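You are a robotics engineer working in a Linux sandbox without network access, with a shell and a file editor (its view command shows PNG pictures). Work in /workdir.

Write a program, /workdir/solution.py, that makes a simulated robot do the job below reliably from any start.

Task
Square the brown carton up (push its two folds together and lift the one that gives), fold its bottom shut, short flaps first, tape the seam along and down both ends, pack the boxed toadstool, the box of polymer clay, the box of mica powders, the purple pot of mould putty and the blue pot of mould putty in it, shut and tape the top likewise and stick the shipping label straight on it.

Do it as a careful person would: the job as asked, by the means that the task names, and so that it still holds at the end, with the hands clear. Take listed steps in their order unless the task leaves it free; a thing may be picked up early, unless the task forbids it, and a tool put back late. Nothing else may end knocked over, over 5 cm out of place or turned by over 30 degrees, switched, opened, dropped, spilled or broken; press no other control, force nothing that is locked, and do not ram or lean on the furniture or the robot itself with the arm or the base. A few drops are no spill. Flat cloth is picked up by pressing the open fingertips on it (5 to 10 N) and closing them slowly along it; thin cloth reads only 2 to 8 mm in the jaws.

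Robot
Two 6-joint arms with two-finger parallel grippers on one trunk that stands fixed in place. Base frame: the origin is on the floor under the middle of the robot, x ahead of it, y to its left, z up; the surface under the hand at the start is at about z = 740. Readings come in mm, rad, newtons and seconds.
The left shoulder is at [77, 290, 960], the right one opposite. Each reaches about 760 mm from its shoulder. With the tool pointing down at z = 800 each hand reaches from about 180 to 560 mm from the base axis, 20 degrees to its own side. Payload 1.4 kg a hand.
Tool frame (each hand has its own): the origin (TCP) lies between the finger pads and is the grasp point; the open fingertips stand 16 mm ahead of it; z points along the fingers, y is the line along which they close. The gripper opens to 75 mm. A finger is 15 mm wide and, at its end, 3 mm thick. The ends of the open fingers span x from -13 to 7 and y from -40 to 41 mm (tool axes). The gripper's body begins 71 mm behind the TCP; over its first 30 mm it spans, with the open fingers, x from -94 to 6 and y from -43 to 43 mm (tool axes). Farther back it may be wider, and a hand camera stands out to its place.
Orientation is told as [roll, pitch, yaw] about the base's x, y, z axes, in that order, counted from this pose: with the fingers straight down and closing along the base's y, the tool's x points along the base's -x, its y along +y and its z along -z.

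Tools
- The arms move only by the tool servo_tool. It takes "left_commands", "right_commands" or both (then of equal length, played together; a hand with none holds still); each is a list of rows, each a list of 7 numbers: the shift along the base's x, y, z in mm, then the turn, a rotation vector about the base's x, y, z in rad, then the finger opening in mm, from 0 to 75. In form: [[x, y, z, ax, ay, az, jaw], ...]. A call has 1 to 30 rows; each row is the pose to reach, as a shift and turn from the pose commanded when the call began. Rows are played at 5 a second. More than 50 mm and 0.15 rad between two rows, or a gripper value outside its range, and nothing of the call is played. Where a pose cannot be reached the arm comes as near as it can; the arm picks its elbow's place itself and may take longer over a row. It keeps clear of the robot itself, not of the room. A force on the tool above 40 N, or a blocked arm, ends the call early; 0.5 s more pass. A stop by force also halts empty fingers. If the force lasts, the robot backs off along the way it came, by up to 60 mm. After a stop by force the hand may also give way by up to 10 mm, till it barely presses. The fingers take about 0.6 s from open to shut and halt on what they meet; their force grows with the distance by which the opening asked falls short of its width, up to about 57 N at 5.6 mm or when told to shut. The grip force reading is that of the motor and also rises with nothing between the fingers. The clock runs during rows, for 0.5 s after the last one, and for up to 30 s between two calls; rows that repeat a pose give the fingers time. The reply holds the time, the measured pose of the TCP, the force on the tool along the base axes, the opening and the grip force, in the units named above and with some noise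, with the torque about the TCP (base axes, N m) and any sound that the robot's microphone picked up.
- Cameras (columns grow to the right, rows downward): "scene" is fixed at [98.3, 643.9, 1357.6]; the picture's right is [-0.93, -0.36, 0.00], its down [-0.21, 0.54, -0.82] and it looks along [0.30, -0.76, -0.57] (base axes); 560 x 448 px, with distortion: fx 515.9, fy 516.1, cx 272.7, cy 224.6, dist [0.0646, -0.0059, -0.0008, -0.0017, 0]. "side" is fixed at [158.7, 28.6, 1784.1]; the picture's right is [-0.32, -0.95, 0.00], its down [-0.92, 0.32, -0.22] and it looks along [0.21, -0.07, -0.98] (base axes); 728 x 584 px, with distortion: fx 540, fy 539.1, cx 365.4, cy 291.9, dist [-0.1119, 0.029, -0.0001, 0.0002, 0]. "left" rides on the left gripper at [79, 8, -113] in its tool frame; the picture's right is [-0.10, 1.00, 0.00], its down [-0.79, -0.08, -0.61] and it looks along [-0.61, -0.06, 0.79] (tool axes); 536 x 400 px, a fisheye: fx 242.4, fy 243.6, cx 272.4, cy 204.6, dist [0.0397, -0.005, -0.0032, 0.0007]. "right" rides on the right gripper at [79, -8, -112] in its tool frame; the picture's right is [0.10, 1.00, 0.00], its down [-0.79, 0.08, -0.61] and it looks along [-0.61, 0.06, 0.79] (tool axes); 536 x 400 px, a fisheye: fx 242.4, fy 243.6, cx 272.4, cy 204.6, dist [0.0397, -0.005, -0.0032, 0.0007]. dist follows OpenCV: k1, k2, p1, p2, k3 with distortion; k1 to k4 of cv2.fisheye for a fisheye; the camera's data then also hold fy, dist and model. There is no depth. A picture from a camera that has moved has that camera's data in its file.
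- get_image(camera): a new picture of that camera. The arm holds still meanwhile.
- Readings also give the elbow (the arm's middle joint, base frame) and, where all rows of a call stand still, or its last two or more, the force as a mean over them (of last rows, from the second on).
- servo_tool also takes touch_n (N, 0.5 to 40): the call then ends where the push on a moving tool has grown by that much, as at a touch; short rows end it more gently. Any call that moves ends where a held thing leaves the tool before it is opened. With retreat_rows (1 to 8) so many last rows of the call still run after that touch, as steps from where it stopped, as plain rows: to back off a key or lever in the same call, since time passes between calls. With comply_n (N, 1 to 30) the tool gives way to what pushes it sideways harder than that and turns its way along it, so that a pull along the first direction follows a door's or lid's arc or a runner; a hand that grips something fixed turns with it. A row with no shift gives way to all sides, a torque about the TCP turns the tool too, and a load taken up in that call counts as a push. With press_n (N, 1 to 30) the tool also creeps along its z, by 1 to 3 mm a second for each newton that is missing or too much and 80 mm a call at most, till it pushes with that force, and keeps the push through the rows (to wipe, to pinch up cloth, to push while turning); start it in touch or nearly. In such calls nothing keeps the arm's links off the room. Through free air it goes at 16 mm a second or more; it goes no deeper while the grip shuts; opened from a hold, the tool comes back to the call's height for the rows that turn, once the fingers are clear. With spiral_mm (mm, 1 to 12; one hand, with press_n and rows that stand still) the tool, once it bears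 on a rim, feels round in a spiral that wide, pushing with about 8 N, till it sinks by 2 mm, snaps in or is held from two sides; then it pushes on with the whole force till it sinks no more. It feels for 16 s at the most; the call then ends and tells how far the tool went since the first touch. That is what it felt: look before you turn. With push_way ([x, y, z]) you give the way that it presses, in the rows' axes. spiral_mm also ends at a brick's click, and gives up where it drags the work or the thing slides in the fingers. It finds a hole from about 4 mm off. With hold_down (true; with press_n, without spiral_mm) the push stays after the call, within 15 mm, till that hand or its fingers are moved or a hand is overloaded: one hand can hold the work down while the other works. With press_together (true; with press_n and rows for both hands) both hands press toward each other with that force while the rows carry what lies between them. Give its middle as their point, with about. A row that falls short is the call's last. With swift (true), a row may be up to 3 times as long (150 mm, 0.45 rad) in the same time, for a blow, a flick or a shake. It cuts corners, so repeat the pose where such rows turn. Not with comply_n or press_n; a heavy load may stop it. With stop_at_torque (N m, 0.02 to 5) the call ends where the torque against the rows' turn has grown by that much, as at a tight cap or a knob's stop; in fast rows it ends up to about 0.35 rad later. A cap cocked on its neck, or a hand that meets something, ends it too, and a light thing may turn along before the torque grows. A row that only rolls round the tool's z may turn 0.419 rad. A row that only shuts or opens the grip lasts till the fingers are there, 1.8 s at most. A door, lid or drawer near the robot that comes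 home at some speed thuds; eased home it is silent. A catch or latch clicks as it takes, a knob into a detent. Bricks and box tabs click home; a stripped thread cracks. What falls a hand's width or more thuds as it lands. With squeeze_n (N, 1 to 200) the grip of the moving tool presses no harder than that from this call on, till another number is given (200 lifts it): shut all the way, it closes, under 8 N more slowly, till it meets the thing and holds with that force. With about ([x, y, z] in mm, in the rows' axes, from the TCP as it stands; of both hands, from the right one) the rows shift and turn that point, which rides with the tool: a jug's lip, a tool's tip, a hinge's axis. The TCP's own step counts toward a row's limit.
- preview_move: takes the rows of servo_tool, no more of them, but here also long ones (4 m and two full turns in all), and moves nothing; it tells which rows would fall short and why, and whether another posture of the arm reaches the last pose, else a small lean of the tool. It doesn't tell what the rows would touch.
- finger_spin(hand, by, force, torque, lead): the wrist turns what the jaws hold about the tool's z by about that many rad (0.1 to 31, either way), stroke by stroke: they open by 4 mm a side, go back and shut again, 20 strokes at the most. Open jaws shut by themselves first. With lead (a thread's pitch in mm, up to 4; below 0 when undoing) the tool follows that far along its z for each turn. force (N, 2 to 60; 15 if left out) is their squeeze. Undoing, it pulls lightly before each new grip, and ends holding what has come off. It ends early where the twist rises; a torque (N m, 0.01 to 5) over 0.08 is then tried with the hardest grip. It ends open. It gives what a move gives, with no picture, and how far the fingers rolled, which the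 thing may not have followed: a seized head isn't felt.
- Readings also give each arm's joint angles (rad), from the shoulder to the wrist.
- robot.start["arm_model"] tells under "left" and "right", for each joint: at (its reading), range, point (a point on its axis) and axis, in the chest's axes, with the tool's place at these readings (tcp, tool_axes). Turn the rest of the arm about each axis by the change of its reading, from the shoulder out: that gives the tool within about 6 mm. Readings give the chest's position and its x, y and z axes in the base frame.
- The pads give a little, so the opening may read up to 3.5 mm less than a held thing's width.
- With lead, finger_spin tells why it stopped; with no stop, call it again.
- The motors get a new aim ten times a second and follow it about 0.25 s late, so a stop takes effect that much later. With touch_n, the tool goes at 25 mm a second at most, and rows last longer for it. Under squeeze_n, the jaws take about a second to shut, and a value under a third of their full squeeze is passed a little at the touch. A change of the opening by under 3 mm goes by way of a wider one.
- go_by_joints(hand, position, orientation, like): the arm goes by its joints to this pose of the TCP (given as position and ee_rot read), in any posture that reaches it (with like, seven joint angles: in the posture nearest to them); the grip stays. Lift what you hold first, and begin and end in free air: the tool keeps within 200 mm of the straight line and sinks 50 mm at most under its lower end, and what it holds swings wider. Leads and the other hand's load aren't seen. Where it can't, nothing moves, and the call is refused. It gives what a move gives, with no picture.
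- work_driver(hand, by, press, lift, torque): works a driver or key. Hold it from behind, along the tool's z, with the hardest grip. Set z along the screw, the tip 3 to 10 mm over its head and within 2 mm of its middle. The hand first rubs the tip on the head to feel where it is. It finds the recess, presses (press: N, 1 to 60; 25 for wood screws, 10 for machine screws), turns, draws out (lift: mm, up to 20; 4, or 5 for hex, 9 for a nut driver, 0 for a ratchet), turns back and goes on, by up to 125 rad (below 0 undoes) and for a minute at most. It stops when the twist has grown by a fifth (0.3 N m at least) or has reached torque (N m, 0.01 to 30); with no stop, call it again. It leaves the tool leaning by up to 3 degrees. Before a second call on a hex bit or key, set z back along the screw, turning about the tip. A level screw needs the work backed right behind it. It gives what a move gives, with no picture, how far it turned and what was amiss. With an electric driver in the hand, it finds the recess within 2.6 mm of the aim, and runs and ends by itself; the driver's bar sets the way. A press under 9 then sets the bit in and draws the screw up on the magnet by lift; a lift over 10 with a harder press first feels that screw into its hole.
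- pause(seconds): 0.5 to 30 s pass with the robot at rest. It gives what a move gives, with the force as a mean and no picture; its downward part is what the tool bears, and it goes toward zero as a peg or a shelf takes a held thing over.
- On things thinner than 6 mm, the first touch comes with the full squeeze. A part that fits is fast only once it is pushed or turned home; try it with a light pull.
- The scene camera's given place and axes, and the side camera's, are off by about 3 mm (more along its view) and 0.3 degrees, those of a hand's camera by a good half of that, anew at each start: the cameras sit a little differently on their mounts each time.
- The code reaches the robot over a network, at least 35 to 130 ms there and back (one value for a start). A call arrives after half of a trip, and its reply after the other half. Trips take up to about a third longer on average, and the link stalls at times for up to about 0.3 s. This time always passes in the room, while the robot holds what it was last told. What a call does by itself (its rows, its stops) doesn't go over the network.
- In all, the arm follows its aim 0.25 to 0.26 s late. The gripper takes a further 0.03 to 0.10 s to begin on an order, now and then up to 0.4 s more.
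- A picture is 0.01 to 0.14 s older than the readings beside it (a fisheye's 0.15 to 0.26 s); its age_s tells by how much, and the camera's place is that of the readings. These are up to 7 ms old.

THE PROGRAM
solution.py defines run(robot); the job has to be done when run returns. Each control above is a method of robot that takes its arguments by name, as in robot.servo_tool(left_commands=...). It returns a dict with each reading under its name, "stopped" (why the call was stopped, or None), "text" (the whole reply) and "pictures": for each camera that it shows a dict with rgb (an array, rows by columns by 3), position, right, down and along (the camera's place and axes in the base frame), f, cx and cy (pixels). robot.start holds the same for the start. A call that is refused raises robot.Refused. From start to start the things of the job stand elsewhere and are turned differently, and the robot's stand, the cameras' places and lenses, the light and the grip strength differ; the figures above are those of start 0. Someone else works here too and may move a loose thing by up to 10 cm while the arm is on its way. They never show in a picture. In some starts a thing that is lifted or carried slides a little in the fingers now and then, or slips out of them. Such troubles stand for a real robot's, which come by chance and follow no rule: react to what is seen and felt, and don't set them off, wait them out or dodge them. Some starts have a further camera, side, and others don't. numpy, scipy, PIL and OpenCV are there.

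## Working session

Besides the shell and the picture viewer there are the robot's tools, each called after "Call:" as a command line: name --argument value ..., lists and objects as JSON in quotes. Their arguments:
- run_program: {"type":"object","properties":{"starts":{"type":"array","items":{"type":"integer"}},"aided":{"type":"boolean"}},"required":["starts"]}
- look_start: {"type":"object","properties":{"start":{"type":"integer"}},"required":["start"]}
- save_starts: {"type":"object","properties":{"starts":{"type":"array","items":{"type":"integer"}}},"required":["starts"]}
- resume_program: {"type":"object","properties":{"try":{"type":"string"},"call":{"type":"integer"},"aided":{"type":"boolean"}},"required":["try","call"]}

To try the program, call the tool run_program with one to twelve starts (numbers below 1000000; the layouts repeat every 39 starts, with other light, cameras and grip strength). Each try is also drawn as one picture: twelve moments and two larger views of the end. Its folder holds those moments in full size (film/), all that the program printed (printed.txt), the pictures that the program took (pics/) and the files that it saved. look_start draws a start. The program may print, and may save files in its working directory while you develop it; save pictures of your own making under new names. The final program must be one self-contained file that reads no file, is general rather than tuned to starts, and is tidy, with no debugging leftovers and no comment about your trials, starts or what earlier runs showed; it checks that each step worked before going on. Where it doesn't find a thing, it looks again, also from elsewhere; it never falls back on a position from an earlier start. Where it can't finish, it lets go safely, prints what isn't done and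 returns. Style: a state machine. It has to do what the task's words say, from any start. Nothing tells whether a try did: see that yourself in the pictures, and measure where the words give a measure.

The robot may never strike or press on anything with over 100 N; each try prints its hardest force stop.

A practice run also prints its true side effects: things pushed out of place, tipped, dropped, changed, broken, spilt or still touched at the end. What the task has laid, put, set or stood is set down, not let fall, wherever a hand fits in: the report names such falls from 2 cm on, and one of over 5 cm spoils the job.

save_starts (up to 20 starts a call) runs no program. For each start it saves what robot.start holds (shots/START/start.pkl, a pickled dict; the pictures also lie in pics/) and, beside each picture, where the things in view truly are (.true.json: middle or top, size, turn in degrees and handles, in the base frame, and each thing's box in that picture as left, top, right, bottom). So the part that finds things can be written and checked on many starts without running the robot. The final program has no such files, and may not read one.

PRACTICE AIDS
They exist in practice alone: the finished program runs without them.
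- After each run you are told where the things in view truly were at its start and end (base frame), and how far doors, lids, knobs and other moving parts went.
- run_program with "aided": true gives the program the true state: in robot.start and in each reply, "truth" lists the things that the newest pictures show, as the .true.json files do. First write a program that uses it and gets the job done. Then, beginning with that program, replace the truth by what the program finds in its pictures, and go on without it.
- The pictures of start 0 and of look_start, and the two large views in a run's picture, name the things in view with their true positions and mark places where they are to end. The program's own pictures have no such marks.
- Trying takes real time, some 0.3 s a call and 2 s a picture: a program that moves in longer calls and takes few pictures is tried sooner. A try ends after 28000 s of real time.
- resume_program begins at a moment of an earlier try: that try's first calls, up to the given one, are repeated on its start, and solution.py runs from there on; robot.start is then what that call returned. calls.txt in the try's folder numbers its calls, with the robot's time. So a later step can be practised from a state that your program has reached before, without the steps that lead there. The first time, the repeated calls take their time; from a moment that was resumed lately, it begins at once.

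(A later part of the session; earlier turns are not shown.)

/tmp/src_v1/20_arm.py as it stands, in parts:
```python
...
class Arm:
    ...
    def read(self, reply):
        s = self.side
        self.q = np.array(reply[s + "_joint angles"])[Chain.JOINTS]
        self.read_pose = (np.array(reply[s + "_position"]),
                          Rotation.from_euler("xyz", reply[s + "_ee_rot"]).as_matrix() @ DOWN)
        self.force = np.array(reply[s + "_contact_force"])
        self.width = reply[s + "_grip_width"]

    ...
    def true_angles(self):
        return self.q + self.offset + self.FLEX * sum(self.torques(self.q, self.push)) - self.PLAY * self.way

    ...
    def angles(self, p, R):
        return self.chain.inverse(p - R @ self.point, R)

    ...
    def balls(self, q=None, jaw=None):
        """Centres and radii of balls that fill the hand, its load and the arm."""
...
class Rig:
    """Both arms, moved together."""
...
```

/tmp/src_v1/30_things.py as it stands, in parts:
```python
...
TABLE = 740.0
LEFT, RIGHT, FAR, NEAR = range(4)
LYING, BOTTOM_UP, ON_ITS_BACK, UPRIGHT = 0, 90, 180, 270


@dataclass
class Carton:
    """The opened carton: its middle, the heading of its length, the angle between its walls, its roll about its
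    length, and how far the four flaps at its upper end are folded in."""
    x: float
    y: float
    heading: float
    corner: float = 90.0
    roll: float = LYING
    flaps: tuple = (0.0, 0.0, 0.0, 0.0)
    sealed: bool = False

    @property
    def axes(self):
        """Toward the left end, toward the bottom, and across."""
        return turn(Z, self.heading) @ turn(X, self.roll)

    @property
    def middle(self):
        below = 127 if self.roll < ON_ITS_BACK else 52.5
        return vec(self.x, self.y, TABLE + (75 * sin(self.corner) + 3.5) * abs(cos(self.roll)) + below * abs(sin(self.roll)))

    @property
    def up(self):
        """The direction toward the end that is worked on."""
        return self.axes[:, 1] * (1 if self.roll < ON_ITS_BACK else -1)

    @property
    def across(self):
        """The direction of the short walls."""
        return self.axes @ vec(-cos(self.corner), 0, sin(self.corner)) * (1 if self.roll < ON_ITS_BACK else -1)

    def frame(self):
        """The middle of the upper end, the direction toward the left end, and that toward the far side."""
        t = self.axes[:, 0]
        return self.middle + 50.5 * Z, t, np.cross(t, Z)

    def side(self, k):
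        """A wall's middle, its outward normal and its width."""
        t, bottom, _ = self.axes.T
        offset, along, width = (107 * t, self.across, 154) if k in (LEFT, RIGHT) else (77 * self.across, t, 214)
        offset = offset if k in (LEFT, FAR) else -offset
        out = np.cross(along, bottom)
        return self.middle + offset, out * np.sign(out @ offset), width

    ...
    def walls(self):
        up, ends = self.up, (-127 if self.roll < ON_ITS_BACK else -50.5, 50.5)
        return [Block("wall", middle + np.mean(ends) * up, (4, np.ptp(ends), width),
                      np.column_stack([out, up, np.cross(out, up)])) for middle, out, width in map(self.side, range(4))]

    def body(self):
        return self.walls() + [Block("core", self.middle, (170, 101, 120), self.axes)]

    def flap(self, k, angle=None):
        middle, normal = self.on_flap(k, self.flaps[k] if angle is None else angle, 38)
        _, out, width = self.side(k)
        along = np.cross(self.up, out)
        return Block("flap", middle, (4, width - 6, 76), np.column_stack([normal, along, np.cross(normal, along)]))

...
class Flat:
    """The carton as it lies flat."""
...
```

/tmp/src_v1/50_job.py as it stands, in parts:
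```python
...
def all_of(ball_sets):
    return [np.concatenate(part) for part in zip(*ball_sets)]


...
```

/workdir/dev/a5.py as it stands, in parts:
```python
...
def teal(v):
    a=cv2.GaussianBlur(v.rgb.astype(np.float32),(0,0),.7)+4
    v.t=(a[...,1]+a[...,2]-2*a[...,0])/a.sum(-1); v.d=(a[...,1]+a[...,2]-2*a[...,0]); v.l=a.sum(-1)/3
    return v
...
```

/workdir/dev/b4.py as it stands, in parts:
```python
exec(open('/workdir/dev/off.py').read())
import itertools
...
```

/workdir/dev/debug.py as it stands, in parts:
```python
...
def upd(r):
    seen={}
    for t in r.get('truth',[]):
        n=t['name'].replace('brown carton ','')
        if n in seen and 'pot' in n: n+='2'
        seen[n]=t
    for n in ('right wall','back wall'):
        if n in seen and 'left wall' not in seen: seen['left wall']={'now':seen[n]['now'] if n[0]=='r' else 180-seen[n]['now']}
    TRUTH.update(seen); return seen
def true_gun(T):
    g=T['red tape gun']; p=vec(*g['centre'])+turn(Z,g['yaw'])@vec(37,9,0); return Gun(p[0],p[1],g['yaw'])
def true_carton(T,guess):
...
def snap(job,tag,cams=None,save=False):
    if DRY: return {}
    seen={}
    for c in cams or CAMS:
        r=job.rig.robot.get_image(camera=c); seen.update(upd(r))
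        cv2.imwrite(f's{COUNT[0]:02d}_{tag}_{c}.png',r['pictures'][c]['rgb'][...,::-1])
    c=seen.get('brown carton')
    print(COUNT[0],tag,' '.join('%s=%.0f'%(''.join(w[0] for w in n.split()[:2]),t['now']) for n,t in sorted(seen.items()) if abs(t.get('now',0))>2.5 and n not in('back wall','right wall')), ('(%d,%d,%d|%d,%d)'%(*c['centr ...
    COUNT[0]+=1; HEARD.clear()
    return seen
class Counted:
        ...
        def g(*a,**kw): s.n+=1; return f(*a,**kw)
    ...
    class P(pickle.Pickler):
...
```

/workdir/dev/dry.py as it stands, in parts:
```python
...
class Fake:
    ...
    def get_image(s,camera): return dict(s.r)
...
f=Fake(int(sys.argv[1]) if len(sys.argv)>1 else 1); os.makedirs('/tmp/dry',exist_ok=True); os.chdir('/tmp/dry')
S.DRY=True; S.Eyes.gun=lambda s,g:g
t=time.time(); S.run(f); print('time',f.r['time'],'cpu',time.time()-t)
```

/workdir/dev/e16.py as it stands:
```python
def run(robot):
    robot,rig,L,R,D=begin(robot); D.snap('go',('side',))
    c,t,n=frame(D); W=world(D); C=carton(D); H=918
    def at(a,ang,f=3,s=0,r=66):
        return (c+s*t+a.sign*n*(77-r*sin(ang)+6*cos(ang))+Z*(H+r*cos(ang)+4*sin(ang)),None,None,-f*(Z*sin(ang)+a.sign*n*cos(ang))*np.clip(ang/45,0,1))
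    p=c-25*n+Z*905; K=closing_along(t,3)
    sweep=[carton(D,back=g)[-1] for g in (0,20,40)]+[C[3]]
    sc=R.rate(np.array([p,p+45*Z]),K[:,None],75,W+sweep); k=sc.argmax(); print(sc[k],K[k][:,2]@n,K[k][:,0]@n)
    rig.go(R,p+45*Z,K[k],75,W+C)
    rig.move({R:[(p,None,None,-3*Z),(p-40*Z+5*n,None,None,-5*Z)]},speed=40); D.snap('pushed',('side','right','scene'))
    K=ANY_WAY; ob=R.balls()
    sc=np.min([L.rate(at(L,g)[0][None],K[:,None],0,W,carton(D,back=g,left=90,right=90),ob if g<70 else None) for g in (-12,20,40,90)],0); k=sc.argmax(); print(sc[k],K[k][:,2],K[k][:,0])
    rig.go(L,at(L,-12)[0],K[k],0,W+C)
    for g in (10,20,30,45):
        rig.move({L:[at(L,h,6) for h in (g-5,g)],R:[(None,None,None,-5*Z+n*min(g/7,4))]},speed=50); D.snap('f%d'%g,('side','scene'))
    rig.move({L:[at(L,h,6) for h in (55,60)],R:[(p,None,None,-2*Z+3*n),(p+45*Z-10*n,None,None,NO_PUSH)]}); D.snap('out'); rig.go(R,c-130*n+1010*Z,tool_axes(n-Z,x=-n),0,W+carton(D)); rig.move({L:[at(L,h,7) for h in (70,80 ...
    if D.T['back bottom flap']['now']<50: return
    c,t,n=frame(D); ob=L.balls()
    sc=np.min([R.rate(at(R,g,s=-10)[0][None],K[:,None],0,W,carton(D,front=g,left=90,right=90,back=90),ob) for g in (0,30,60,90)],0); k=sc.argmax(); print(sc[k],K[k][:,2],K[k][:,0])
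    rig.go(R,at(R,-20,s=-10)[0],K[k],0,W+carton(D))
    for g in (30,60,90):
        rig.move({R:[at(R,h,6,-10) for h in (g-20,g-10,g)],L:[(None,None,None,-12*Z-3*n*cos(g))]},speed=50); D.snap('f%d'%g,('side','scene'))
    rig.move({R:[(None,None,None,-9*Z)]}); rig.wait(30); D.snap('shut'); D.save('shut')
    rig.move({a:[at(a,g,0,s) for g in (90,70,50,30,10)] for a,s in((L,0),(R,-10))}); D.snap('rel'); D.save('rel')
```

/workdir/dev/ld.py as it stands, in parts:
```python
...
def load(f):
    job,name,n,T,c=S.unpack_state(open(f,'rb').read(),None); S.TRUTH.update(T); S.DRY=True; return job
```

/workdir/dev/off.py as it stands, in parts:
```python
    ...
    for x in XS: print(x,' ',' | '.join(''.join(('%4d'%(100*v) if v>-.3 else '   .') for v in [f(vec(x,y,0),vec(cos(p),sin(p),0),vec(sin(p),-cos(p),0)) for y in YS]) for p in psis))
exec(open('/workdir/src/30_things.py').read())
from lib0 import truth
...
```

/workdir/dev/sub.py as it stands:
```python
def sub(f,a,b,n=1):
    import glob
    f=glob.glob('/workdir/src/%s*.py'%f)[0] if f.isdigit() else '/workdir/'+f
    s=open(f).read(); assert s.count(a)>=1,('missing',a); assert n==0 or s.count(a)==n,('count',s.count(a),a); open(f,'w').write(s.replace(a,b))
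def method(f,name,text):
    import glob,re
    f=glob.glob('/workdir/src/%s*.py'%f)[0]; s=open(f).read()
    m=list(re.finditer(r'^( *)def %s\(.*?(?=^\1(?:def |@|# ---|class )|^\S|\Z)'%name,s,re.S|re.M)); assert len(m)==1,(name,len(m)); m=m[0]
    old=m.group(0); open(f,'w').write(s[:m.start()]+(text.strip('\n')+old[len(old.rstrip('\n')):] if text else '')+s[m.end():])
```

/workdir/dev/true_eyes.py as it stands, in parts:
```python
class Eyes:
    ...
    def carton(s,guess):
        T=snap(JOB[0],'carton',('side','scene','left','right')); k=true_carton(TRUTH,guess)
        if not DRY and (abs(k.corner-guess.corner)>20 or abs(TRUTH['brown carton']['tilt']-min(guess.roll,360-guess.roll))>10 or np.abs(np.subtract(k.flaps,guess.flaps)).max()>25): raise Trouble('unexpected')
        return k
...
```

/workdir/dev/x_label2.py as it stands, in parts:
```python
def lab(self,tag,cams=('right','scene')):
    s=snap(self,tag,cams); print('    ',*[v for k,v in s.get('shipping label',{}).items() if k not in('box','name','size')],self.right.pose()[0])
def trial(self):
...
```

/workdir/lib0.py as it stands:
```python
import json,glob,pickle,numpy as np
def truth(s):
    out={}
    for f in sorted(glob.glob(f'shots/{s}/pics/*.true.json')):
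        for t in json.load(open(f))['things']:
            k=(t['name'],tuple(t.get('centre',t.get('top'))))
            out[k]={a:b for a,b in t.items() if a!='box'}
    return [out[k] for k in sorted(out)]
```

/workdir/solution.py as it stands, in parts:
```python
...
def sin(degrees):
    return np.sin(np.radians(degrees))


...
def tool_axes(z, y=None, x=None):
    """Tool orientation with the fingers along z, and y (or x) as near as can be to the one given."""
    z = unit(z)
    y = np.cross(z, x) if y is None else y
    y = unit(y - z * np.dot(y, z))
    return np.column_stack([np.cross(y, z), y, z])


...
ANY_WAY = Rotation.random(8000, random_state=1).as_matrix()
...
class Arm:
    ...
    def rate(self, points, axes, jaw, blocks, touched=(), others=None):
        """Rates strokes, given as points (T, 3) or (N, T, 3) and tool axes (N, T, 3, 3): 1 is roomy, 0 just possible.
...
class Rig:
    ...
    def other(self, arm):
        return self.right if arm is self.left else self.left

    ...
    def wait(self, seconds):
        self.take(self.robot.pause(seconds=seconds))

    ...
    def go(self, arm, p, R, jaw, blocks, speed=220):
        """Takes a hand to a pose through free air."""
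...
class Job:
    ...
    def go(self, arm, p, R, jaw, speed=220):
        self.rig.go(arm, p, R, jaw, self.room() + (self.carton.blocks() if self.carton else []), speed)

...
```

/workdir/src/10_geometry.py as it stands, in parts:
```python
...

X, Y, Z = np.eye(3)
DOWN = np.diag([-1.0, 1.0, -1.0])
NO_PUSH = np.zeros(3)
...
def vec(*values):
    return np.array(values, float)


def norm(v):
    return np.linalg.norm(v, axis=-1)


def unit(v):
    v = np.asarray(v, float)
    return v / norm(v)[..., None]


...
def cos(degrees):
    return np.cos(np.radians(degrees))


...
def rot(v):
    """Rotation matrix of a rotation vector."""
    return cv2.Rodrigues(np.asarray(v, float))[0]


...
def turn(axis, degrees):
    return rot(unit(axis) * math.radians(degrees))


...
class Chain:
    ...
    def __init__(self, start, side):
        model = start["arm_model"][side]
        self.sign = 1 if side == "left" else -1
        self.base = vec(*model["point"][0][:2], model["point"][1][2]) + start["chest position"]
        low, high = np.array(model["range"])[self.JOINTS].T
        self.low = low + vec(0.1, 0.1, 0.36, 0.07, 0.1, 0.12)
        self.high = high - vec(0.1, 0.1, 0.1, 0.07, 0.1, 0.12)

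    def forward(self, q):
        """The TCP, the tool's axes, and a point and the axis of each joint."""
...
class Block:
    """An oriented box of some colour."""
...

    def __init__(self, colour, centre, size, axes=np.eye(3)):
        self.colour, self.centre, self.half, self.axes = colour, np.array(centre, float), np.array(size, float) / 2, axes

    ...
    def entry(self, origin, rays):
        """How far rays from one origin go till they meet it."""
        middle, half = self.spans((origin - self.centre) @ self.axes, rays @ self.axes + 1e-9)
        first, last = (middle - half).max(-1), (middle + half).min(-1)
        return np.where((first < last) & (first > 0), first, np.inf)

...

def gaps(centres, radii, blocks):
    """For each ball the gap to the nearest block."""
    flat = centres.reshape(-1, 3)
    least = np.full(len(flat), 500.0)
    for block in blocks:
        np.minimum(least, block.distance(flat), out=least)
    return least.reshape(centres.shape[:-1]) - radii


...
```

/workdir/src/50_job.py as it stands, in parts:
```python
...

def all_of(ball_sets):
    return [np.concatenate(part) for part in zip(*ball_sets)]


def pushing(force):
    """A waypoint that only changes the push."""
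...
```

```bash
cd /workdir; python3 - <<'E'
import sys; sys.path.insert(0,'/workdir/dev')
from sub import *
s=open('src/30_things.py').read()
s=s.replace('''LYING, BOTTOM_UP, ON_ITS_BACK, UPRIGHT = 0, 90, 180, 270


@dataclass
class Carton:''','''LYING, BOTTOM_UP, ON_ITS_BACK, UPRIGHT = 0, 90, 180, 270
DARK, TEAL, BROWN, ORANGE, YELLOW, RED, GREEN, BLUE, PURPLE, WHITE, UNSEEN = range(11)
TRUNK = [Block(DARK, (0, 0, 840), (240, 900, 120)), Block(DARK, (0, 0, 1200), (70, 70, 700))]


@dataclass
class Thing:
    """Something on the table. PARTS lists its solids: kind, colour, middle, size and orientation in its own frame."""
    x: float = 0.0
    y: float = 0.0
    heading: float = 0.0
    PARTS = ()

    @property
    def axes(self):
        return turn(Z, self.heading)

    def at(self, point):
        return vec(self.x, self.y, TABLE) + point @ self.axes.T

    def solids(self, parts):
        axes = self.axes
        return [kind(colour, self.at(middle), size, axes @ own) for kind, colour, middle, size, own in parts]

    def looks(self):
        """The solids by which it is recognised."""
        return self.solids(self.PARTS)

    def blocks(self):
        """The solids that the arms keep clear of."""
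        return self.looks()


class Table(Thing):
    """The table top, from its front left corner on."""
    PARTS = [(Block, TEAL, (330, -440, -0.5), (660, 880, 1), LEVEL)]

    def blocks(self):
        return self.solids([(Block, TEAL, (500, -900, -100), (1000, 1800, 200), LEVEL)])

    def margin(self, points):
        """How far points lie within its edges."""
        ahead, left, _ = np.moveaxis((points - self.at(NO_PUSH)) @ self.axes, -1, 0)
        return np.minimum(ahead, 440 - abs(left + 440))


class Leaflet(Thing):
    """The instructions on their stand."""
    PARTS = [(Block, WHITE, (-29, 0, 132.5), (2, 420, 297), turn(Y, 27))]


class Printer(Thing):
    """The label printer, from the middle of the label on it; the label's free end points against the heading."""
    PARTS = [(Block, DARK, (26, 0, 37), (118, 120, 74), LEVEL), (Block, WHITE, (0, 0, 75), (114, 76, 1), LEVEL)]

    def blocks(self):
        return self.looks()[:1]


@dataclass
class Carton(Thing):''')
s=s.replace('''    x: float
    y: float
    heading: float
    corner''','    corner')
s=s.replace('Block("wall",','Block(BROWN,').replace('Block("core",','Block(BROWN,').replace('Block("flap",','Block(BROWN,')
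s=s[:s.index('@dataclass\nclass Flat')]+'''class Flat(Thing):
    """The carton as it lies flat."""
    PARTS = [(Block, BROWN, (along, 0, height), size, turn(Y, slope))
             for along, height, slope, width, length in ((75, 1.8, 0, 210, 253), (-75, 10.5, 0, 210, 253),
                                                         (105, 7.9, 2, 150, 246), (-105, 4.4, 2, 150, 246))
             for size in ((width, 101, 3.5), (width - 7, length, 3.5))]

    def blocks(self):
        return self.solids([(Block, BROWN, (0, 0, 6), (362, 253, 12), LEVEL)])

    def opened(self, corner):
        """What it becomes when its right fold is raised."""
        x, y, _ = self.at((75 - 75 * cos(corner)) * X)
        return Carton(x, y, self.heading, corner)


class Gun(Thing):
    """The tape gun on its side. Its frame has the origin under the roll's middle, x along the handle toward the nose."""
    PARTS = [(Drum, ORANGE, (0, 0, 28), (112, 112, 48), LEVEL), (Drum, RED, (0, 0, 28), (73, 73, 50), LEVEL),
             (Block, RED, (-129, -27, 25), (122, 22, 32), LEVEL)]
    GRIP, ROLLER, WEIGHT = vec(-89, -27, 15), vec(105, -60, 28), vec(-19, -12, 29)
    BALLS = np.array([(105, -60, 29, 27), (65, -40, 29, 27), (0, 0, 29, 58), (-130, -27, 29, 20), (-178, -27, 29, 20)], float)

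    def blocks(self):
        return self.solids(self.PARTS[::2] + [(Block, DARK, (75, -44, 29), (92, 26, 58), turn(Z, -28))])


@dataclass
class Item(Thing):
    """A thing to be packed."""
    name: str = ""
    colour: int = RED
    size: tuple = ()
    level: float = TABLE

    @property
    def round(self):
        return self.colour in (BLUE, PURPLE)

    @property
    def top(self):
        return vec(self.x, self.y, self.level + self.size[2])

    def looks(self):
        return [(Drum if self.round else Block)(self.colour, self.top - self.size[2] / 2 * Z, self.size, self.axes)]


GOODS = [Item(name="box of polymer clay", colour=GREEN, size=(62, 54, 34)),
         Item(name="boxed toadstool", colour=RED, size=(72, 52, 42)),
         Item(name="box of mica powders", colour=YELLOW, size=(76, 36, 32)),
         Item(name="purple pot of mould putty", colour=PURPLE, size=(54, 54, 42)),
         Item(name="blue pot of mould putty", colour=BLUE, size=(54, 54, 42))]


'''
open('src/30_things.py','w').write(s)
sub('10','X, Y, Z = np.eye(3)','X, Y, Z = LEVEL = np.eye(3)')
sub('10','axes=np.eye(3)','axes=LEVEL')
E
cat > src/40_eyes.py <<'E'
# ---------------------------------------------------------------- seeing

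# Typical tints: the logarithms of red and of blue over green, in light that gives the table the first teal.
TINTS = {DARK: [(0, 0), (0.03, -0.07), (-0.08, 0.06)], TEAL: [(-0.2, -0.04), (-0.15, -0.05)],
         BROWN: [(0.13, -0.23), (0.18, -0.3), (0.26, -0.42)], ORANGE: [(0.35, -0.7), (0.4, -0.62), (0.48, -0.9)],
         YELLOW: [(0.19, -1), (0.13, -0.7), (0.08, -0.5)], RED: [(0.8, -0.15), (0.45, -0.08)],
         GREEN: [(-0.5, -0.45), (-0.3, -0.28)], BLUE: [(-0.55, 0.4), (-0.3, 0.27)], PURPLE: [(0.32, 0.55), (0.17, 0.3)]}
Matches = namedtuple("Matches", "index pixels normals due")


def sample(image, pixels, outside=0):
    """An image's values at pixels (rows, columns, 2)."""
    way = cv2.INTER_NEAREST if image.dtype == np.uint8 else cv2.INTER_LINEAR
    return cv2.remap(image, pixels.astype(np.float32), None, way, borderValue=outside)


class Camera:
    """A camera's lens and mount. error corrects the mount (mm, rad) and, for a hand's camera, the arm's joint angles."""

    def __init__(self, name, picture, arm=None):
        self.name, self.arm = name, arm
        self.f, self.centre = vec(picture["f"], picture.get("fy", picture["f"])), vec(picture["cx"], picture["cy"])
        self.dist = np.r_[picture.get("dist", []), np.zeros(5)][:5]
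        self.fisheye = picture.get("model") == "fisheye"
        self.light = vec(0, 0, 4.6)
        p = vec(*picture["position"])
        R = Rotation.from_matrix(np.column_stack([picture[k] for k in ("right", "down", "along")])).as_matrix()
        if arm:
            tcp, axes = arm.read_pose
            self.mount = axes.T @ (p - tcp), axes.T @ R
            self.spread, self.jitter = np.repeat((1.5, 0.003, 0.03, 0.03), 3), np.repeat((0.2, 0.0003, 0.0015, 0.002), 3)
        else:
            self.mount = p, R
            self.spread, self.jitter = np.repeat((3, 0.005), 3), np.repeat((0.2, 0.0003), 3)
        self.error = np.zeros(len(self.spread))
        self.shape = picture["rgb"].shape[1::-1]
        self.grid = self.rays(np.mgrid[1.5:self.shape[0]:4, 1.5:self.shape[1]:4].T)

    def place(self, q, error):
        """The camera's place and axes for joint angles without their offsets."""
        p, R = self.mount
        p, R = p + R @ error[:3], R @ rot(error[3:6])
        if self.arm:
            tcp, axes = self.arm.chain.forward(q + error[6:])[:2]
            return tcp + axes @ p, axes @ R
        return p, R

    def pixels(self, points):
        """Where points of the camera's frame appear; far outside the picture for what the lens cannot see."""
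        k, r = self.dist, norm(points[..., :2])[..., None] + 1e-9
        angle = np.arctan2(r, points[..., 2:])
        if self.fisheye:
            flat = points[..., :2] / r * angle * np.polyval(np.r_[k[3::-1], 1], angle ** 2)
        else:
            flat = points[..., :2] / r * np.tan(np.minimum(angle, 1))
            square = (flat ** 2).sum(-1, keepdims=True)
            flat = flat * (np.polyval((k[4], k[1], k[0], 1), square) + 2 * flat @ k[3:1:-1, None]) + square * k[3:1:-1]
        return np.where(angle < (1.4 if self.fisheye else 0.95), flat * self.f + self.centre, -1e4)

    def rays(self, pixels):
        flat = ((pixels - self.centre) / self.f).reshape(-1, 1, 2)
        if self.fisheye:
            flat = cv2.fisheye.undistortPoints(flat, LEVEL, self.dist[:4])
        else:
            flat = cv2.undistortPoints(flat, LEVEL, self.dist)
        return unit(np.insert(flat.reshape(pixels.shape), 2, 1, -1))


class View:
    """One picture, sorted into colours, and the place that it was taken from."""

    def __init__(self, camera, rgb, q, balls):
        self.camera, self.q, self.slip = camera, q, np.zeros(len(camera.error))
        self.settle()
        self.rgb = cv2.GaussianBlur(np.float32(rgb), (0, 0), 0.8) + 8
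        red, green, blue = np.moveaxis(np.log(self.rgb), -1, 0)
        tint = np.dstack([red - green, blue - green, (red + green + blue) / 3])
        table = tint[(norm(tint[..., :2] - camera.light[:2] - TINTS[TEAL][0]) < 0.1) & (tint[..., 2] > 3.9)]
        if len(table) > 3000:
            camera.light = np.median(table, 0) - (*TINTS[TEAL][0], 0)
        red, blue, bright = np.moveaxis(tint - np.float32(camera.light), -1, 0)
        self.colours = np.uint8(np.argmin([np.min([(red - r) ** 2 + (blue - b) ** 2 for r, b in tints], 0)
                                           for tints in TINTS.values()], 0))
        self.colours[(self.colours == DARK) & (bright > -0.15)] = WHITE
        centres, radii = (balls[0] - self.p) @ self.R, balls[1] + 8
        apart = norm(centres) > radii + 25
        arms = (camera.grid @ centres[apart].T > np.sqrt(norm(centres[apart]) ** 2 - radii[apart] ** 2)).any(-1)
        arms, rim = (cv2.resize(np.uint8(mask), camera.shape) > 0 for mask in (arms, camera.grid[..., 2] < 0.5))
        arms = cv2.erode(np.uint8(arms & np.isin(self.colours, (DARK, WHITE))), np.ones((3, 3)))
        self.colours[rim | (cv2.dilate(arms, np.ones((7, 7))) > 0)] = UNSEEN

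    def settle(self):
        self.p, self.R = self.camera.place(self.q, self.camera.error + self.slip)

    def pixels(self, points):
        return self.camera.pixels((points - self.p) @ self.R)

    def colours_at(self, points):
        return sample(self.colours, self.pixels(points.reshape(-1, *points.shape[-2:])), UNSEEN).reshape(points.shape[:-1])

    def sway(self):
        """How each of the camera's errors shifts and turns it."""
        error = self.camera.error + self.slip
        moved = [self.camera.place(self.q, error + step) for step in 1e-4 * np.eye(len(error))]
        return 1e4 * np.array([np.r_[p - self.p, (R @ self.R.T)[(2, 0, 1), (1, 2, 0)]] for p, R in moved]).T

    def cast(self, rays, solids):
        """The colour that each ray should meet, and how far away."""
        depths = np.array([solid.entry(self.p, rays) for solid in solids] + [np.full(len(rays), 1e5)])
        return np.array([solid.colour for solid in solids] + [UNSEEN])[depths.argmin(0)], depths.min(0)

    def match(self, points, tangents, colours, solids, reach):
        """Finds the picture's edges within so many pixels of where points on the edges of solids should appear."""
        pixels = self.pixels(points)
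        along = self.pixels(points + tangents) - pixels
        index = np.flatnonzero((self.colours_at(points) != UNSEEN) & (norm(along) > 0.15)
                               & (self.cast(unit(points - self.p), solids)[1] > norm(points - self.p) - 1))
        if not len(index):
            return Matches(index, pixels[index], pixels[index], 0)
        pixels, along, own = pixels[index], unit(along[index]), colours[index]
        normals = along[:, ::-1] * (1, -1)
        (back, back_depth), (front, front_depth) = (self.cast(self.camera.rays(pixels + s * normals) @ self.R.T, solids)
                                                    for s in (-0.3, 0.3))
        normals[front == own] *= -1
        outer = np.where(front == own, back, front)
        border = (back == own) != (front == own)
        steps = np.arange(-reach - 4, reach + 5)
        line = pixels[:, None] + steps[:, None] * normals[:, None]
        seen = sample(self.colours, line, UNSEEN)
        profile = sum(sample(self.rgb, line + s * along[:, None]) for s in (-1.5, 0, 1.5)) / 3
        slope = norm(np.gradient(profile, axis=1))[:, 3:-3]
        inside = (seen[:, :-6] == own[:, None]) | (seen[:, 1:-5] == own[:, None])
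        beyond = seen[:, 6:]
        fits = inside & (beyond != own[:, None]) & (beyond != UNSEEN)
        worth = fits * np.sqrt(slope) * (1 + (beyond == outer[:, None])) / (1 + (steps[3:-3] / reach) ** 2 / 2)
        peak = (slope * (abs(steps[3:-3] - steps[3 + worth.argmax(1), None]) <= 2)).argmax(1)
        weights = slope * (abs(steps[3:-3] - steps[3 + peak, None]) <= 2)
        weights = np.maximum(weights - 0.5 * weights.max(1, keepdims=True), 1e-9)
        found = pixels + normals * (weights @ steps[3:-3] / weights.sum(1))[:, None]
        good = border & (worth.max(1) > 1.3) & (abs(steps[3 + peak]) <= reach)
        return Matches(index[good], found[good], normals[good], (border & (good | (outer != UNSEEN))).sum())


def search(thing, views, reach, turns, allowed=None):
    """The place within reach, and the turn, at which a thing's colours agree best with the pictures."""
    step, turned = 4.0, [replace(thing, heading=thing.heading + angle) for angle in turns]
    corners = np.concatenate([solid.corners() for solid in thing.looks()]) - (thing.x, thing.y, 0)
    size, (low, high) = int(norm(corners[:, :2]).max() / step) + 4, np.percentile(corners[:, 2], (0, 100))
    near, wide = (np.insert(step * np.mgrid[-n:n + 1, -n:n + 1].T + (thing.x, thing.y), 2, 0, -1)
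                  for n in (size, size + int(reach / step)))
    scores = 0
    for level in np.linspace(high - 1, low + 1, min(4, 1 + int((high - low) / 20))):
        seen = np.array([view.colours_at(wide + level * Z) for view in views])
        for colour in {solid.colour for solid in thing.looks()}:
            votes = np.full(UNSEEN + 1, -1, np.float32)
            votes[[DARK, WHITE, UNSEEN, colour]] = -0.1, 0, -0.1, 1
            evidence, masks = votes[seen].mean(0), []
            for pose in turned:
                gap = gaps(near + level * Z, 0, [solid for solid in pose.looks() if solid.colour == colour])
                masks.append(np.float32((gap < 3) - 0.5 * (abs(gap - 10) < 5)))
            scores = scores + np.array([cv2.matchTemplate(evidence, mask, cv2.TM_CCORR) for mask in masks])
    places = wide[size:-size, size:-size]
    if allowed:
        scores[:, ~allowed(places)] = -np.inf
    k, i, j = np.unravel_index(scores.argmax(), scores.shape)
    return replace(turned[k], x=places[i, j, 0], y=places[i, j, 1])


def edges_of(things):
    solids = [solid for thing in things for solid in thing.looks()]
    edges = [solid.edges() for solid in solids]
    return *all_of(edges), np.repeat([solid.colour for solid in solids], [len(points) for points, _ in edges])


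def fit(things, views, scenery=(), reaches=(10, 6, 3, 2), calibrate=False, **spreads):
    """Lays the edges of things on those in the pictures. spreads tell which fields may change, and by about how much.

    Gives the things, and for each picture how many edge points were found and how many should have been."""
    free = [(i, name, spread) for i in range(len(things))
            for name, spread in {"x": 30, "y": 30, "heading": 15, **spreads}.items()]
    cameras = list(dict.fromkeys(view.camera for view in views)) if calibrate else []
    scales = [vec(*[spread for *_, spread in free])] + [c.spread for c in cameras] + [view.camera.jitter for view in views]
    cuts = np.cumsum([0] + [len(scale) for scale in scales])
    columns = {owner: slice(a, b) for owner, a, b in zip([None, *cameras, *views], cuts, cuts[1:])}
    values = np.concatenate([np.zeros(len(free))] + [c.error for c in cameras] + [view.slip for view in views])

    def changed(change):
        result = list(things)
        for (i, name, _), amount in zip(free, change):
            result[i] = replace(result[i], **{name: getattr(things[i], name) + amount})
        return result

    for reach in reaches:
        edges = edges_of(changed(values))
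        solids = [solid for thing in (*changed(values), *scenery) for solid in thing.looks()]
        matches = [view.match(*edges, solids, reach) for view in views]
        motion = np.dstack([edges_of(changed(values[:len(free)] + step))[0] - edges[0] for step in 0.01 * np.eye(len(free))])
        rows, misses = [], []
        for view, (index, pixels, normals, _) in zip(views, matches):
            points, row = edges[0][index], np.zeros((len(index), len(values)))
            slopes = ((view.pixels(points + LEVEL[:, None]) - view.pixels(points)) * normals).sum(-1).T
            row[:, columns[None]] = 100 * np.einsum("ni,nik->nk", slopes, motion[index])
            row[:, columns[view]] = -np.hstack([slopes, np.cross(points - view.p, slopes)]) @ view.sway()
            if calibrate:
                row[:, columns[view.camera]] = row[:, columns[view]]
            rows.append(row)
            misses.append(((pixels - view.pixels(points)) * normals).sum(-1))
        A, miss, prior, step = np.vstack(rows), np.concatenate(misses), np.concatenate(scales) ** -2.0, 0 * values
        for tolerance in np.geomspace(reach, 0.7, 6):
            weights = 0.3 / (1 + ((miss - A @ step) / tolerance) ** 2)
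            step = np.linalg.solve(A.T * weights @ A + np.diag(prior), A.T @ (weights * miss) - prior * values)
        values = values + step
        for camera in cameras:
            camera.error = values[columns[camera]]
        for view in views:
            view.slip = values[columns[view]]
            view.settle()
    return changed(values), np.array([((abs(miss - row @ step) < 1.5).sum(), match.due)
                                      for miss, row, match in zip(misses, rows, matches)])


E
python3 - <<'E'
import sys; sys.path.insert(0,'/workdir/dev')
from sub import *
sub('50','''def all_of(ball_sets):
    return [np.concatenate(part) for part in zip(*ball_sets)]


''','')
sub('10','def gaps(centres','''def all_of(sets):
    """Joins tuples of arrays part by part."""
    return [np.concatenate(part) for part in zip(*sets)]


def gaps(centres''')
E
```

```text
(no output)
```

```bash
cd /workdir; cat > dev/off.py <<'E'
import sys,pickle,time,os; sys.path.insert(0,'/workdir'); os.environ['OMP_NUM_THREADS']=os.environ['OPENBLAS_NUM_THREADS']='1'
import glob
for f in sorted(glob.glob('/workdir/src/[1-4]*.py')): exec(compile(open(f).read(),f,'exec'))
np.set_printoptions(precision=1,suppress=True,linewidth=220)
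from lib0 import truth
def layout(s):
    TT=truth(s); T={t['name'].replace('brown carton ',''):t for t in TT}; out={}
    out['items']=[(t['name'],*t['centre'][:2],t['yaw']) for t in TT if t['name'].startswith(('box','pot'))]
    ref={'brown carton':(75,0),'back bottom flap':(-75,89),'front bottom flap':(75,89),'front top flap':(75,-89),'left wall':(105,0),'inside':(75,45)}
    k=next(k for k in ref if k in T)
    if 'yaw' in T[k]: h=T[k]['yaw']+180
    else: a=T[k]['axis']; h=math.degrees(math.atan2(a[1],a[0]))%180
    m=vec(*T[k].get('centre',T[k].get('top')))-turn(Z,h)@vec(*ref[k],0)
    out['flat']=Flat(m[0],m[1],h)
    if 'red tape gun' in T: g=T['red tape gun']; p=vec(*g['centre'])+turn(Z,g['yaw'])@vec(37,9,0); out['gun']=Gun(p[0],p[1],g['yaw'])
    l=T['shipping label']; out['printer']=Printer(*l['centre'][:2],l['yaw']+90)
    return out
def overlay(view,things,scale=1.5,scenery=(),reach=0):
    im=cv2.resize(np.uint8(np.clip(view.rgb-8,0,255))[...,::-1],None,fx=scale,fy=scale,interpolation=cv2.INTER_CUBIC)
    e=edges_of(things); P=e[0]; solids=[s for t in (*things,*scenery) for s in t.looks()]
    vis=view.cast(unit(P-view.p),solids)[1]>norm(P-view.p)-1
    for u in view.pixels(P[vis]):
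        if u[0]>0: cv2.circle(im,tuple(np.int32(((u+.5)*scale-.5)*8)),7,(0,0,255),-1,cv2.LINE_AA,3)
    if reach:
        for u in view.match(*e,solids,reach).pixels: cv2.circle(im,tuple(np.int32(((u+.5)*scale-.5)*8)),7,(0,255,0),-1,cv2.LINE_AA,3)
    return im
def sheet(ims,cols,f='/tmp/m.png'):
    h,w=max(i.shape[0] for i in ims),max(i.shape[1] for i in ims); out=np.zeros((h*-(-len(ims)//cols),w*cols,3),np.uint8)
    for k,i in enumerate(ims): out[k//cols*h:k//cols*h+i.shape[0],k%cols*w:k%cols*w+i.shape[1]]=i
    cv2.imwrite(f,out)
def diff(a,b,m=180): return '(%d,%d,%d)'%tuple(np.round((a.x-b.x,a.y-b.y,(a.heading-b.heading+m/2)%m-m/2)))
E
cat > /tmp/t6.py <<'E'
exec(open('/workdir/dev/off.py').read())
class Rb: pass
for s in range(20):
    r=Rb(); r.start=st=pickle.load(open(f'shots/{s}/start.pkl','rb')); rig=Rig(r); L=layout(s); t0=time.time()
    cams={n:Camera(n,p,getattr(rig,n,None)) for n,p in st['pictures'].items()}
    V={n:View(c,st['pictures'][n]['rgb'],c.arm and c.arm.true_angles(),all_of(a.balls() for a in rig.arms)) for n,c in cams.items()}
    vs=[V['scene'],V['side']]; t1=time.time()
    table=search(Table(250,280),vs,200,(0,))
    on=lambda m:(lambda p:table.margin(p)>m)
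    flat=search(Flat(420,-150,90),vs,280,range(-30,31,4),on(60))
    leaf=search(Leaflet(780,0),vs,300,range(-20,21,5),on(100))
    pr=search(Printer(660,-330),vs,300,range(-48,49,6),on(50))
    gun=search(Gun(450,-420),vs,300,range(-36,37,6),on(0)); t2=time.time()
    (table,flat,leaf,pr,gun),sup=fit([table,flat,leaf,pr,gun],vs)
    print(s,'table',diff(table,Thing()),'leaf',diff(leaf,table),'flat',diff(flat,L['flat']),'pr',diff(pr,L['printer']),'gun',diff(gun,L.get('gun',Thing())),sup.ravel(),'%.1f %.1f %.1f'%(t1-t0,t2-t1,time.time()-t2))
    if s==3: sheet([overlay(v,[table,flat,leaf,pr,gun],reach=3,scale=1.3) for v in vs],2)
E
python3 /tmp/t6.py
```

```text
0 table (215,234,0) leaf (358,-128,-3) flat (-20,-3,-5) pr (172,154,63) gun (474,-264,-18) [ 51 120 103 279] 0.6 1.5 0.5
1 table (313,393,0) leaf (515,-273,0) flat (-3,-1,0) pr (6,-1,0) gun (-3,-1,-42) [181 361 314 463] 0.5 1.3 0.5
2 table (318,289,0) leaf (283,-320,-5) flat (4,5,-1) pr (3,4,0) gun (497,-470,0) [125 360 273 377] 0.4 0.7 0.2
3 table (215,289,0) leaf (312,-173,3) flat (-7,-9,0) pr (5,1,0) gun (404,-403,3) [207 385 161 243] 0.2 0.7 0.2
4 table (216,337,0) leaf (318,-315,-14) flat (0,2,0) pr (-1,2,-1) gun (230,166,-25) [ 90 162 198 304] 0.3 0.7 0.2
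5 table (221,327,0) leaf (508,-189,-14) flat (3,1,-1) pr (3,-1,0) gun (475,-356,-24) [269 389 254 330] 0.2 0.7 0.2
6 table (216,174,0) leaf (497,-244,-2) flat (2,0,0) pr (1,-2,-1) gun (492,-534,15) [286 359 318 392] 0.3 0.7 0.2
7 table (160,320,0) leaf (334,-103,-22) flat (1,-6,-1) pr (-1,-8,1) gun (530,-348,36) [ 95 265 133 266] 0.2 0.7 0.2
8 table (267,329,0) leaf (235,-166,0) flat (2,9,-1) pr (2,4,1) gun (514,-385,-30) [146 304 185 287] 0.3 0.7 0.2
9 table (213,321,0) leaf (299,-529,1) flat (-2,-1,1) pr (0,-3,0) gun (694,-248,-36) [ 50 138 209 304] 0.2 0.7 0.2
10 table (262,275,0) leaf (517,-252,0) flat (2,3,0) pr (2,0,0) gun (456,-466,-36) [243 343 305 376] 0.3 0.7 0.2
11 table (315,283,0) leaf (348,-302,-1) flat (2,0,1) pr (1,2,0) gun (1,1,1) [ 98 296 268 394] 0.3 0.7 0.2
12 table (252,289,0) leaf (363,-296,-2) flat (10,7,-1) pr (-7,3,0) gun (690,-384,-36) [ 60 199 179 290] 0.3 0.7 0.2
13 table (312,371,0) leaf (171,-533,-19) flat (-6,-3,0) pr (-4,-4,0) gun (225,136,-18) [171 287 210 304] 0.2 0.7 0.2
14 table (216,389,0) leaf (383,-210,-3) flat (2,0,0) pr (0,4,0) gun (718,-284,18) [131 288 160 287] 0.3 0.7 0.2
15 table (318,176,0) leaf (253,-157,-12) flat (-6,26,-1) pr (19,-8,0) gun (501,-497,10) [130 313 157 299] 0.2 0.7 0.2
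16 table (220,295,-1) leaf (417,-167,2) flat (-3,0,1) pr (-3,2,0) gun (702,-348,36) [195 299  93 222] 0.3 0.7 0.2
17 table (223,187,0) leaf (725,-429,12) flat (7,10,0) pr (7,6,-1) gun (423,-474,36) [222 304 120 357] 0.2 0.7 0.2
18 table (266,283,0) leaf (485,-283,0) flat (6,46,0) pr (1,-1,0) gun (461,-463,2) [117 330 298 434] 0.3 0.7 0.2
19 table (316,290,0) leaf (183,-551,7) flat (-2,0,0) pr (-1,0,1) gun (503,-465,7) [ 68 160 203 292] 0.2 0.7 0.2
```

View /tmp/m.png

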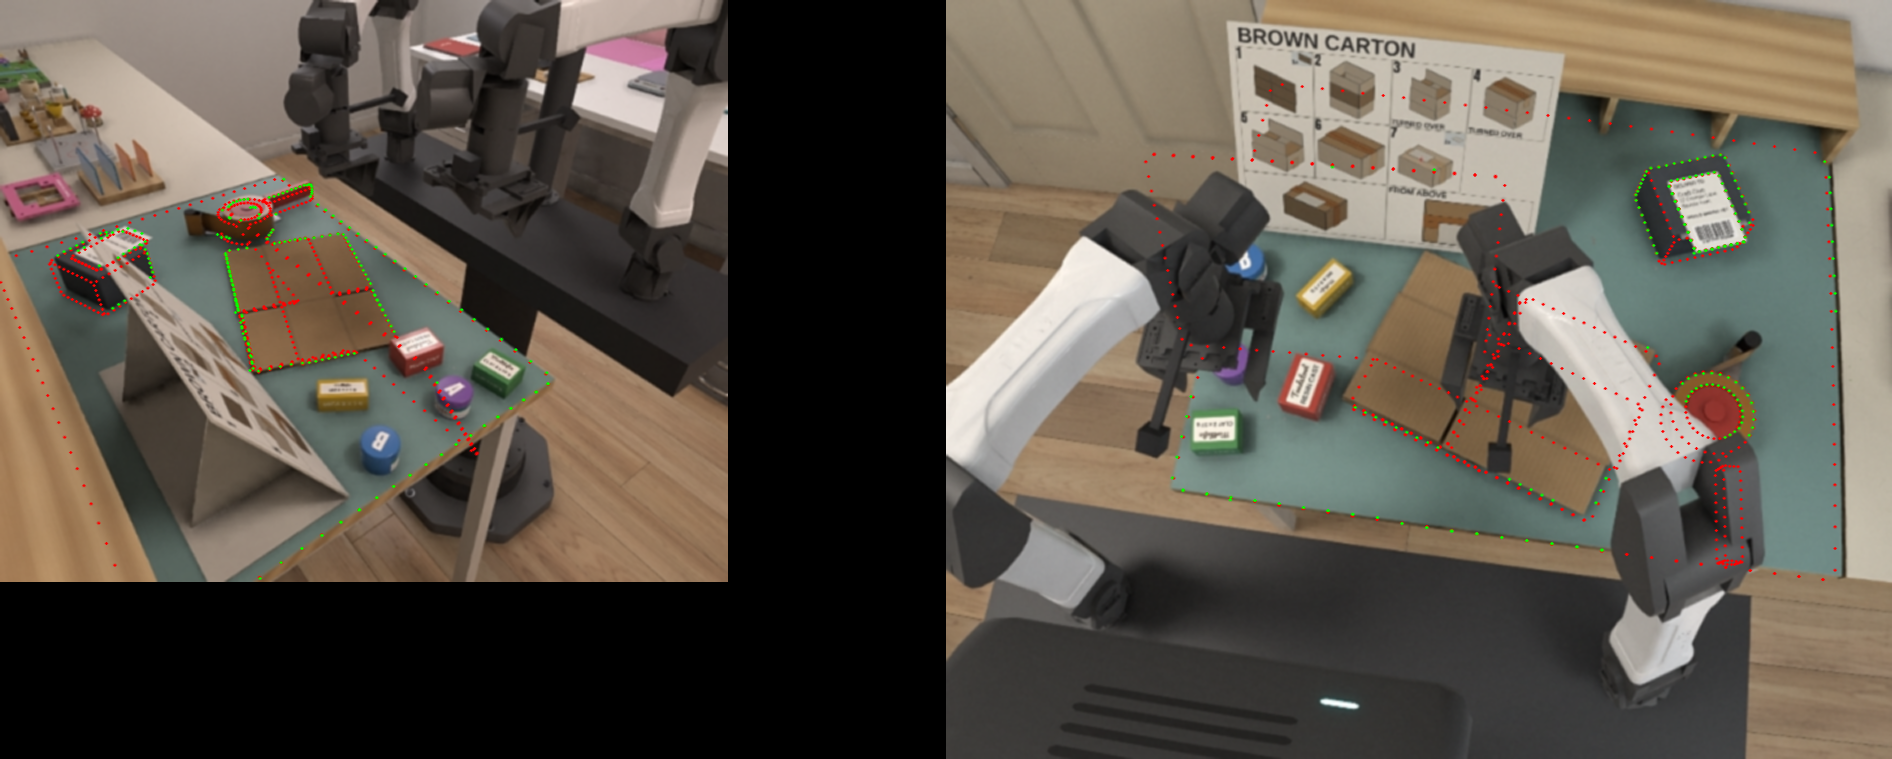

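```bash
cd /workdir; cat >> src/40_eyes.py <<'E'
class Eyes:
    """All cameras."""

    def __init__(self, rig):
        self.rig = rig
        self.cameras = {name: Camera(name, picture, getattr(rig, name, None))
                        for name, picture in rig.robot.start["pictures"].items()}

    def look(self, *arms, fixed=True):
        """New pictures from the cameras of these arms, and from the fixed ones."""
        self.rig.wait(0.5)
        balls = all_of(arm.balls(arm.true_angles()) for arm in self.rig.arms)
        return [View(camera, self.rig.robot.get_image(camera=name)["pictures"][name]["rgb"],
                     camera.arm and camera.arm.true_angles() - camera.arm.offset, balls)
                for name, camera in self.cameras.items() if (camera.arm in arms if camera.arm else fixed)]

    def vantages(self, arm, target, nearest, farthest):
        """For each of ANY_WAY a place of the hand from which its camera sees a point over the fingers, and the camera's."""
        p, R = self.cameras[arm.side].mount
        eyes = target - np.linspace(nearest, farthest, len(ANY_WAY))[:, None] * (ANY_WAY @ R @ vec(0, -sin(26), cos(26)))
        return eyes + ANY_WAY @ (arm.point - p), eyes


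E
cat > dev/collect.py <<'E'
import pickle
def run(robot):
    rig=Rig(robot); eyes=Eyes(rig); log=[]
    st={k:v for k,v in robot.start.items()}
    def shot(tag,names):
        rig.wait(.5)
        for n in names:
            r=robot.get_image(camera=n)
            log.append(dict(tag=tag,cam=n,pic=r['pictures'][n],truth=r['truth'],arms={a.side:dict(q=a.q,way=a.way,width=a.width) for a in rig.arms}))
    room=TRUNK+[Block(0,(600,0,760),(1000,2000,160))]
    for arm in rig.arms: rig.go(arm,vec(330,arm.sign*330,1010),tool_axes(vec(0.6,-0.2*arm.sign,-1),x=-X),75,room)
    shot('back',list(eyes.cameras))
    vs=eyes.look()
    table=search(Table(250,280),vs,200,(0,)); flat=search(Flat(420,-150,90),vs,280,range(-30,31,4),lambda p:table.margin(p)>60)
    room+=[Block(0,table.at(vec(440,-260,132)),(2,520,320),turn(Y,27))]
    for arm in rig.arms:
        home=arm.p,arm.R
        pts,cams=eyes.vantages(arm,flat.at(arm.sign*110*X),240,400)
        sc=arm.rate(pts[:,None],ANY_WAY[:,None],75,room,(),rig.other(arm).balls())
        ok=(sc>.8)&(unit(cams-flat.at(arm.sign*110*X))[:,2]>.6)
        Q=arm.angles(pts[ok],ANY_WAY[ok]); chosen=[arm.aim]
        for i in range(10): chosen.append(Q[norm((Q[:,None]-chosen)/Q.std(0)).min(1).argmax()])
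        print(ok.sum(),Q.min(0).round(1),Q.max(0).round(1))
        todo=list(enumerate(chosen[1:]))
        while todo:
            k,q=todo.pop(int(np.argmin([norm(q-arm.aim) for _,q in todo])))
            rig.go(arm,*arm.pose(q),75,room,300); shot('cal%d'%k,[arm.side])
        rig.go(arm,*home,75,room,300)
    pickle.dump(dict(start=st,log=log),open('log.pkl','wb'))
E
cat src/[1-4]*.py dev/collect.py > solution.py; cat > /tmp/dry2.py <<'E'
src=open('/workdir/dev/dry.py').read().replace("S.Eyes.gun=lambda s,g:g","")
exec(src)
E
python3 /tmp/dry2.py 0;  python3 /tmp/dry2.py 15
```

```text
Traceback (most recent call last):
  File "/tmp/dry2.py", line 2, in <module>
    exec(src)
    ~~~~^^^^^
  File "<string>", line 30, in <module>
  File "/workdir/solution.py", line 944, in run
    for arm in rig.arms: rig.go(arm,vec(330,arm.sign*330,1010),tool_axes(vec(0.6,-0.2*arm.sign,-1),x=-X),75,room)
                         ~~~~~~^^^^^^^^^^^^^^^^^^^^^^^^^^^^^^^^^^^^^^^^^^^^^^^^^^^^^^^^^^^^^^^^^^^^^^^^^^^^^^^^^^
  File "/workdir/solution.py", line 454, in go
    self.play({arm: rows})
    ~~~~~~~~~^^^^^^^^^^^^^
  File "/workdir/solution.py", line 484, in play
    note(self, reply, batch[-1])  # DEBUG
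    ^^^^
NameError: name 'note' is not defined. Did you mean: 'None'?
Traceback (most recent call last):
  File "/tmp/dry2.py", line 2, in <module>
    exec(src)
    ~~~~^^^^^
  File "<string>", line 30, in <module>
  File "/workdir/solution.py", line 944, in run
    for arm in rig.arms: rig.go(arm,vec(330,arm.sign*330,1010),tool_axes(vec(0.6,-0.2*arm.sign,-1),x=-X),75,room)
                         ~~~~~~^^^^^^^^^^^^^^^^^^^^^^^^^^^^^^^^^^^^^^^^^^^^^^^^^^^^^^^^^^^^^^^^^^^^^^^^^^^^^^^^^^
  File "/workdir/solution.py", line 454, in go
    self.play({arm: rows})
    ~~~~~~~~~^^^^^^^^^^^^^
  File "/workdir/solution.py", line 484, in play
    note(self, reply, batch[-1])  # DEBUG
    ^^^^
NameError: name 'note' is not defined. Did you mean: 'None'?
```

```bash
cd /workdir; echo "def note(rig,reply,rows): [print(l[:100]) for l in reply['text'].split('\n') if l.startswith(('heard','right hand','left hand','stopped'))]" >> dev/collect.py; cat src/[1-4]*.py dev/collect.py > solution.py; python3 /tmp/dry2.py 0 2>&1 | tail -4;  python3 /tmp/dry2.py 15 2>&1 | tail -4
```

```text
164 [ 0.  -0.6  1.1  0.1  0.7 -1.7] [1.4 0.8 2.7 1.3 2.1 1.7]
198 [-1.3 -1.2  1.7  0.5  0.8 -1.7] [1.4 0.5 2.7 1.3 2.2 1.7]
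time 95.80000000000004 cpu 1.9112772941589355
115 [ 0.2 -0.1  0.6 -0.2  0.7 -1.7] [1.4 1.1 2.5 1.3 2.4 1.7]
179 [-0.9 -0.6  1.   0.   0.7 -1.7] [0.7 0.9 2.7 1.3 2.4 1.7]
time 92.10000000000001 cpu 1.8540334701538086
```

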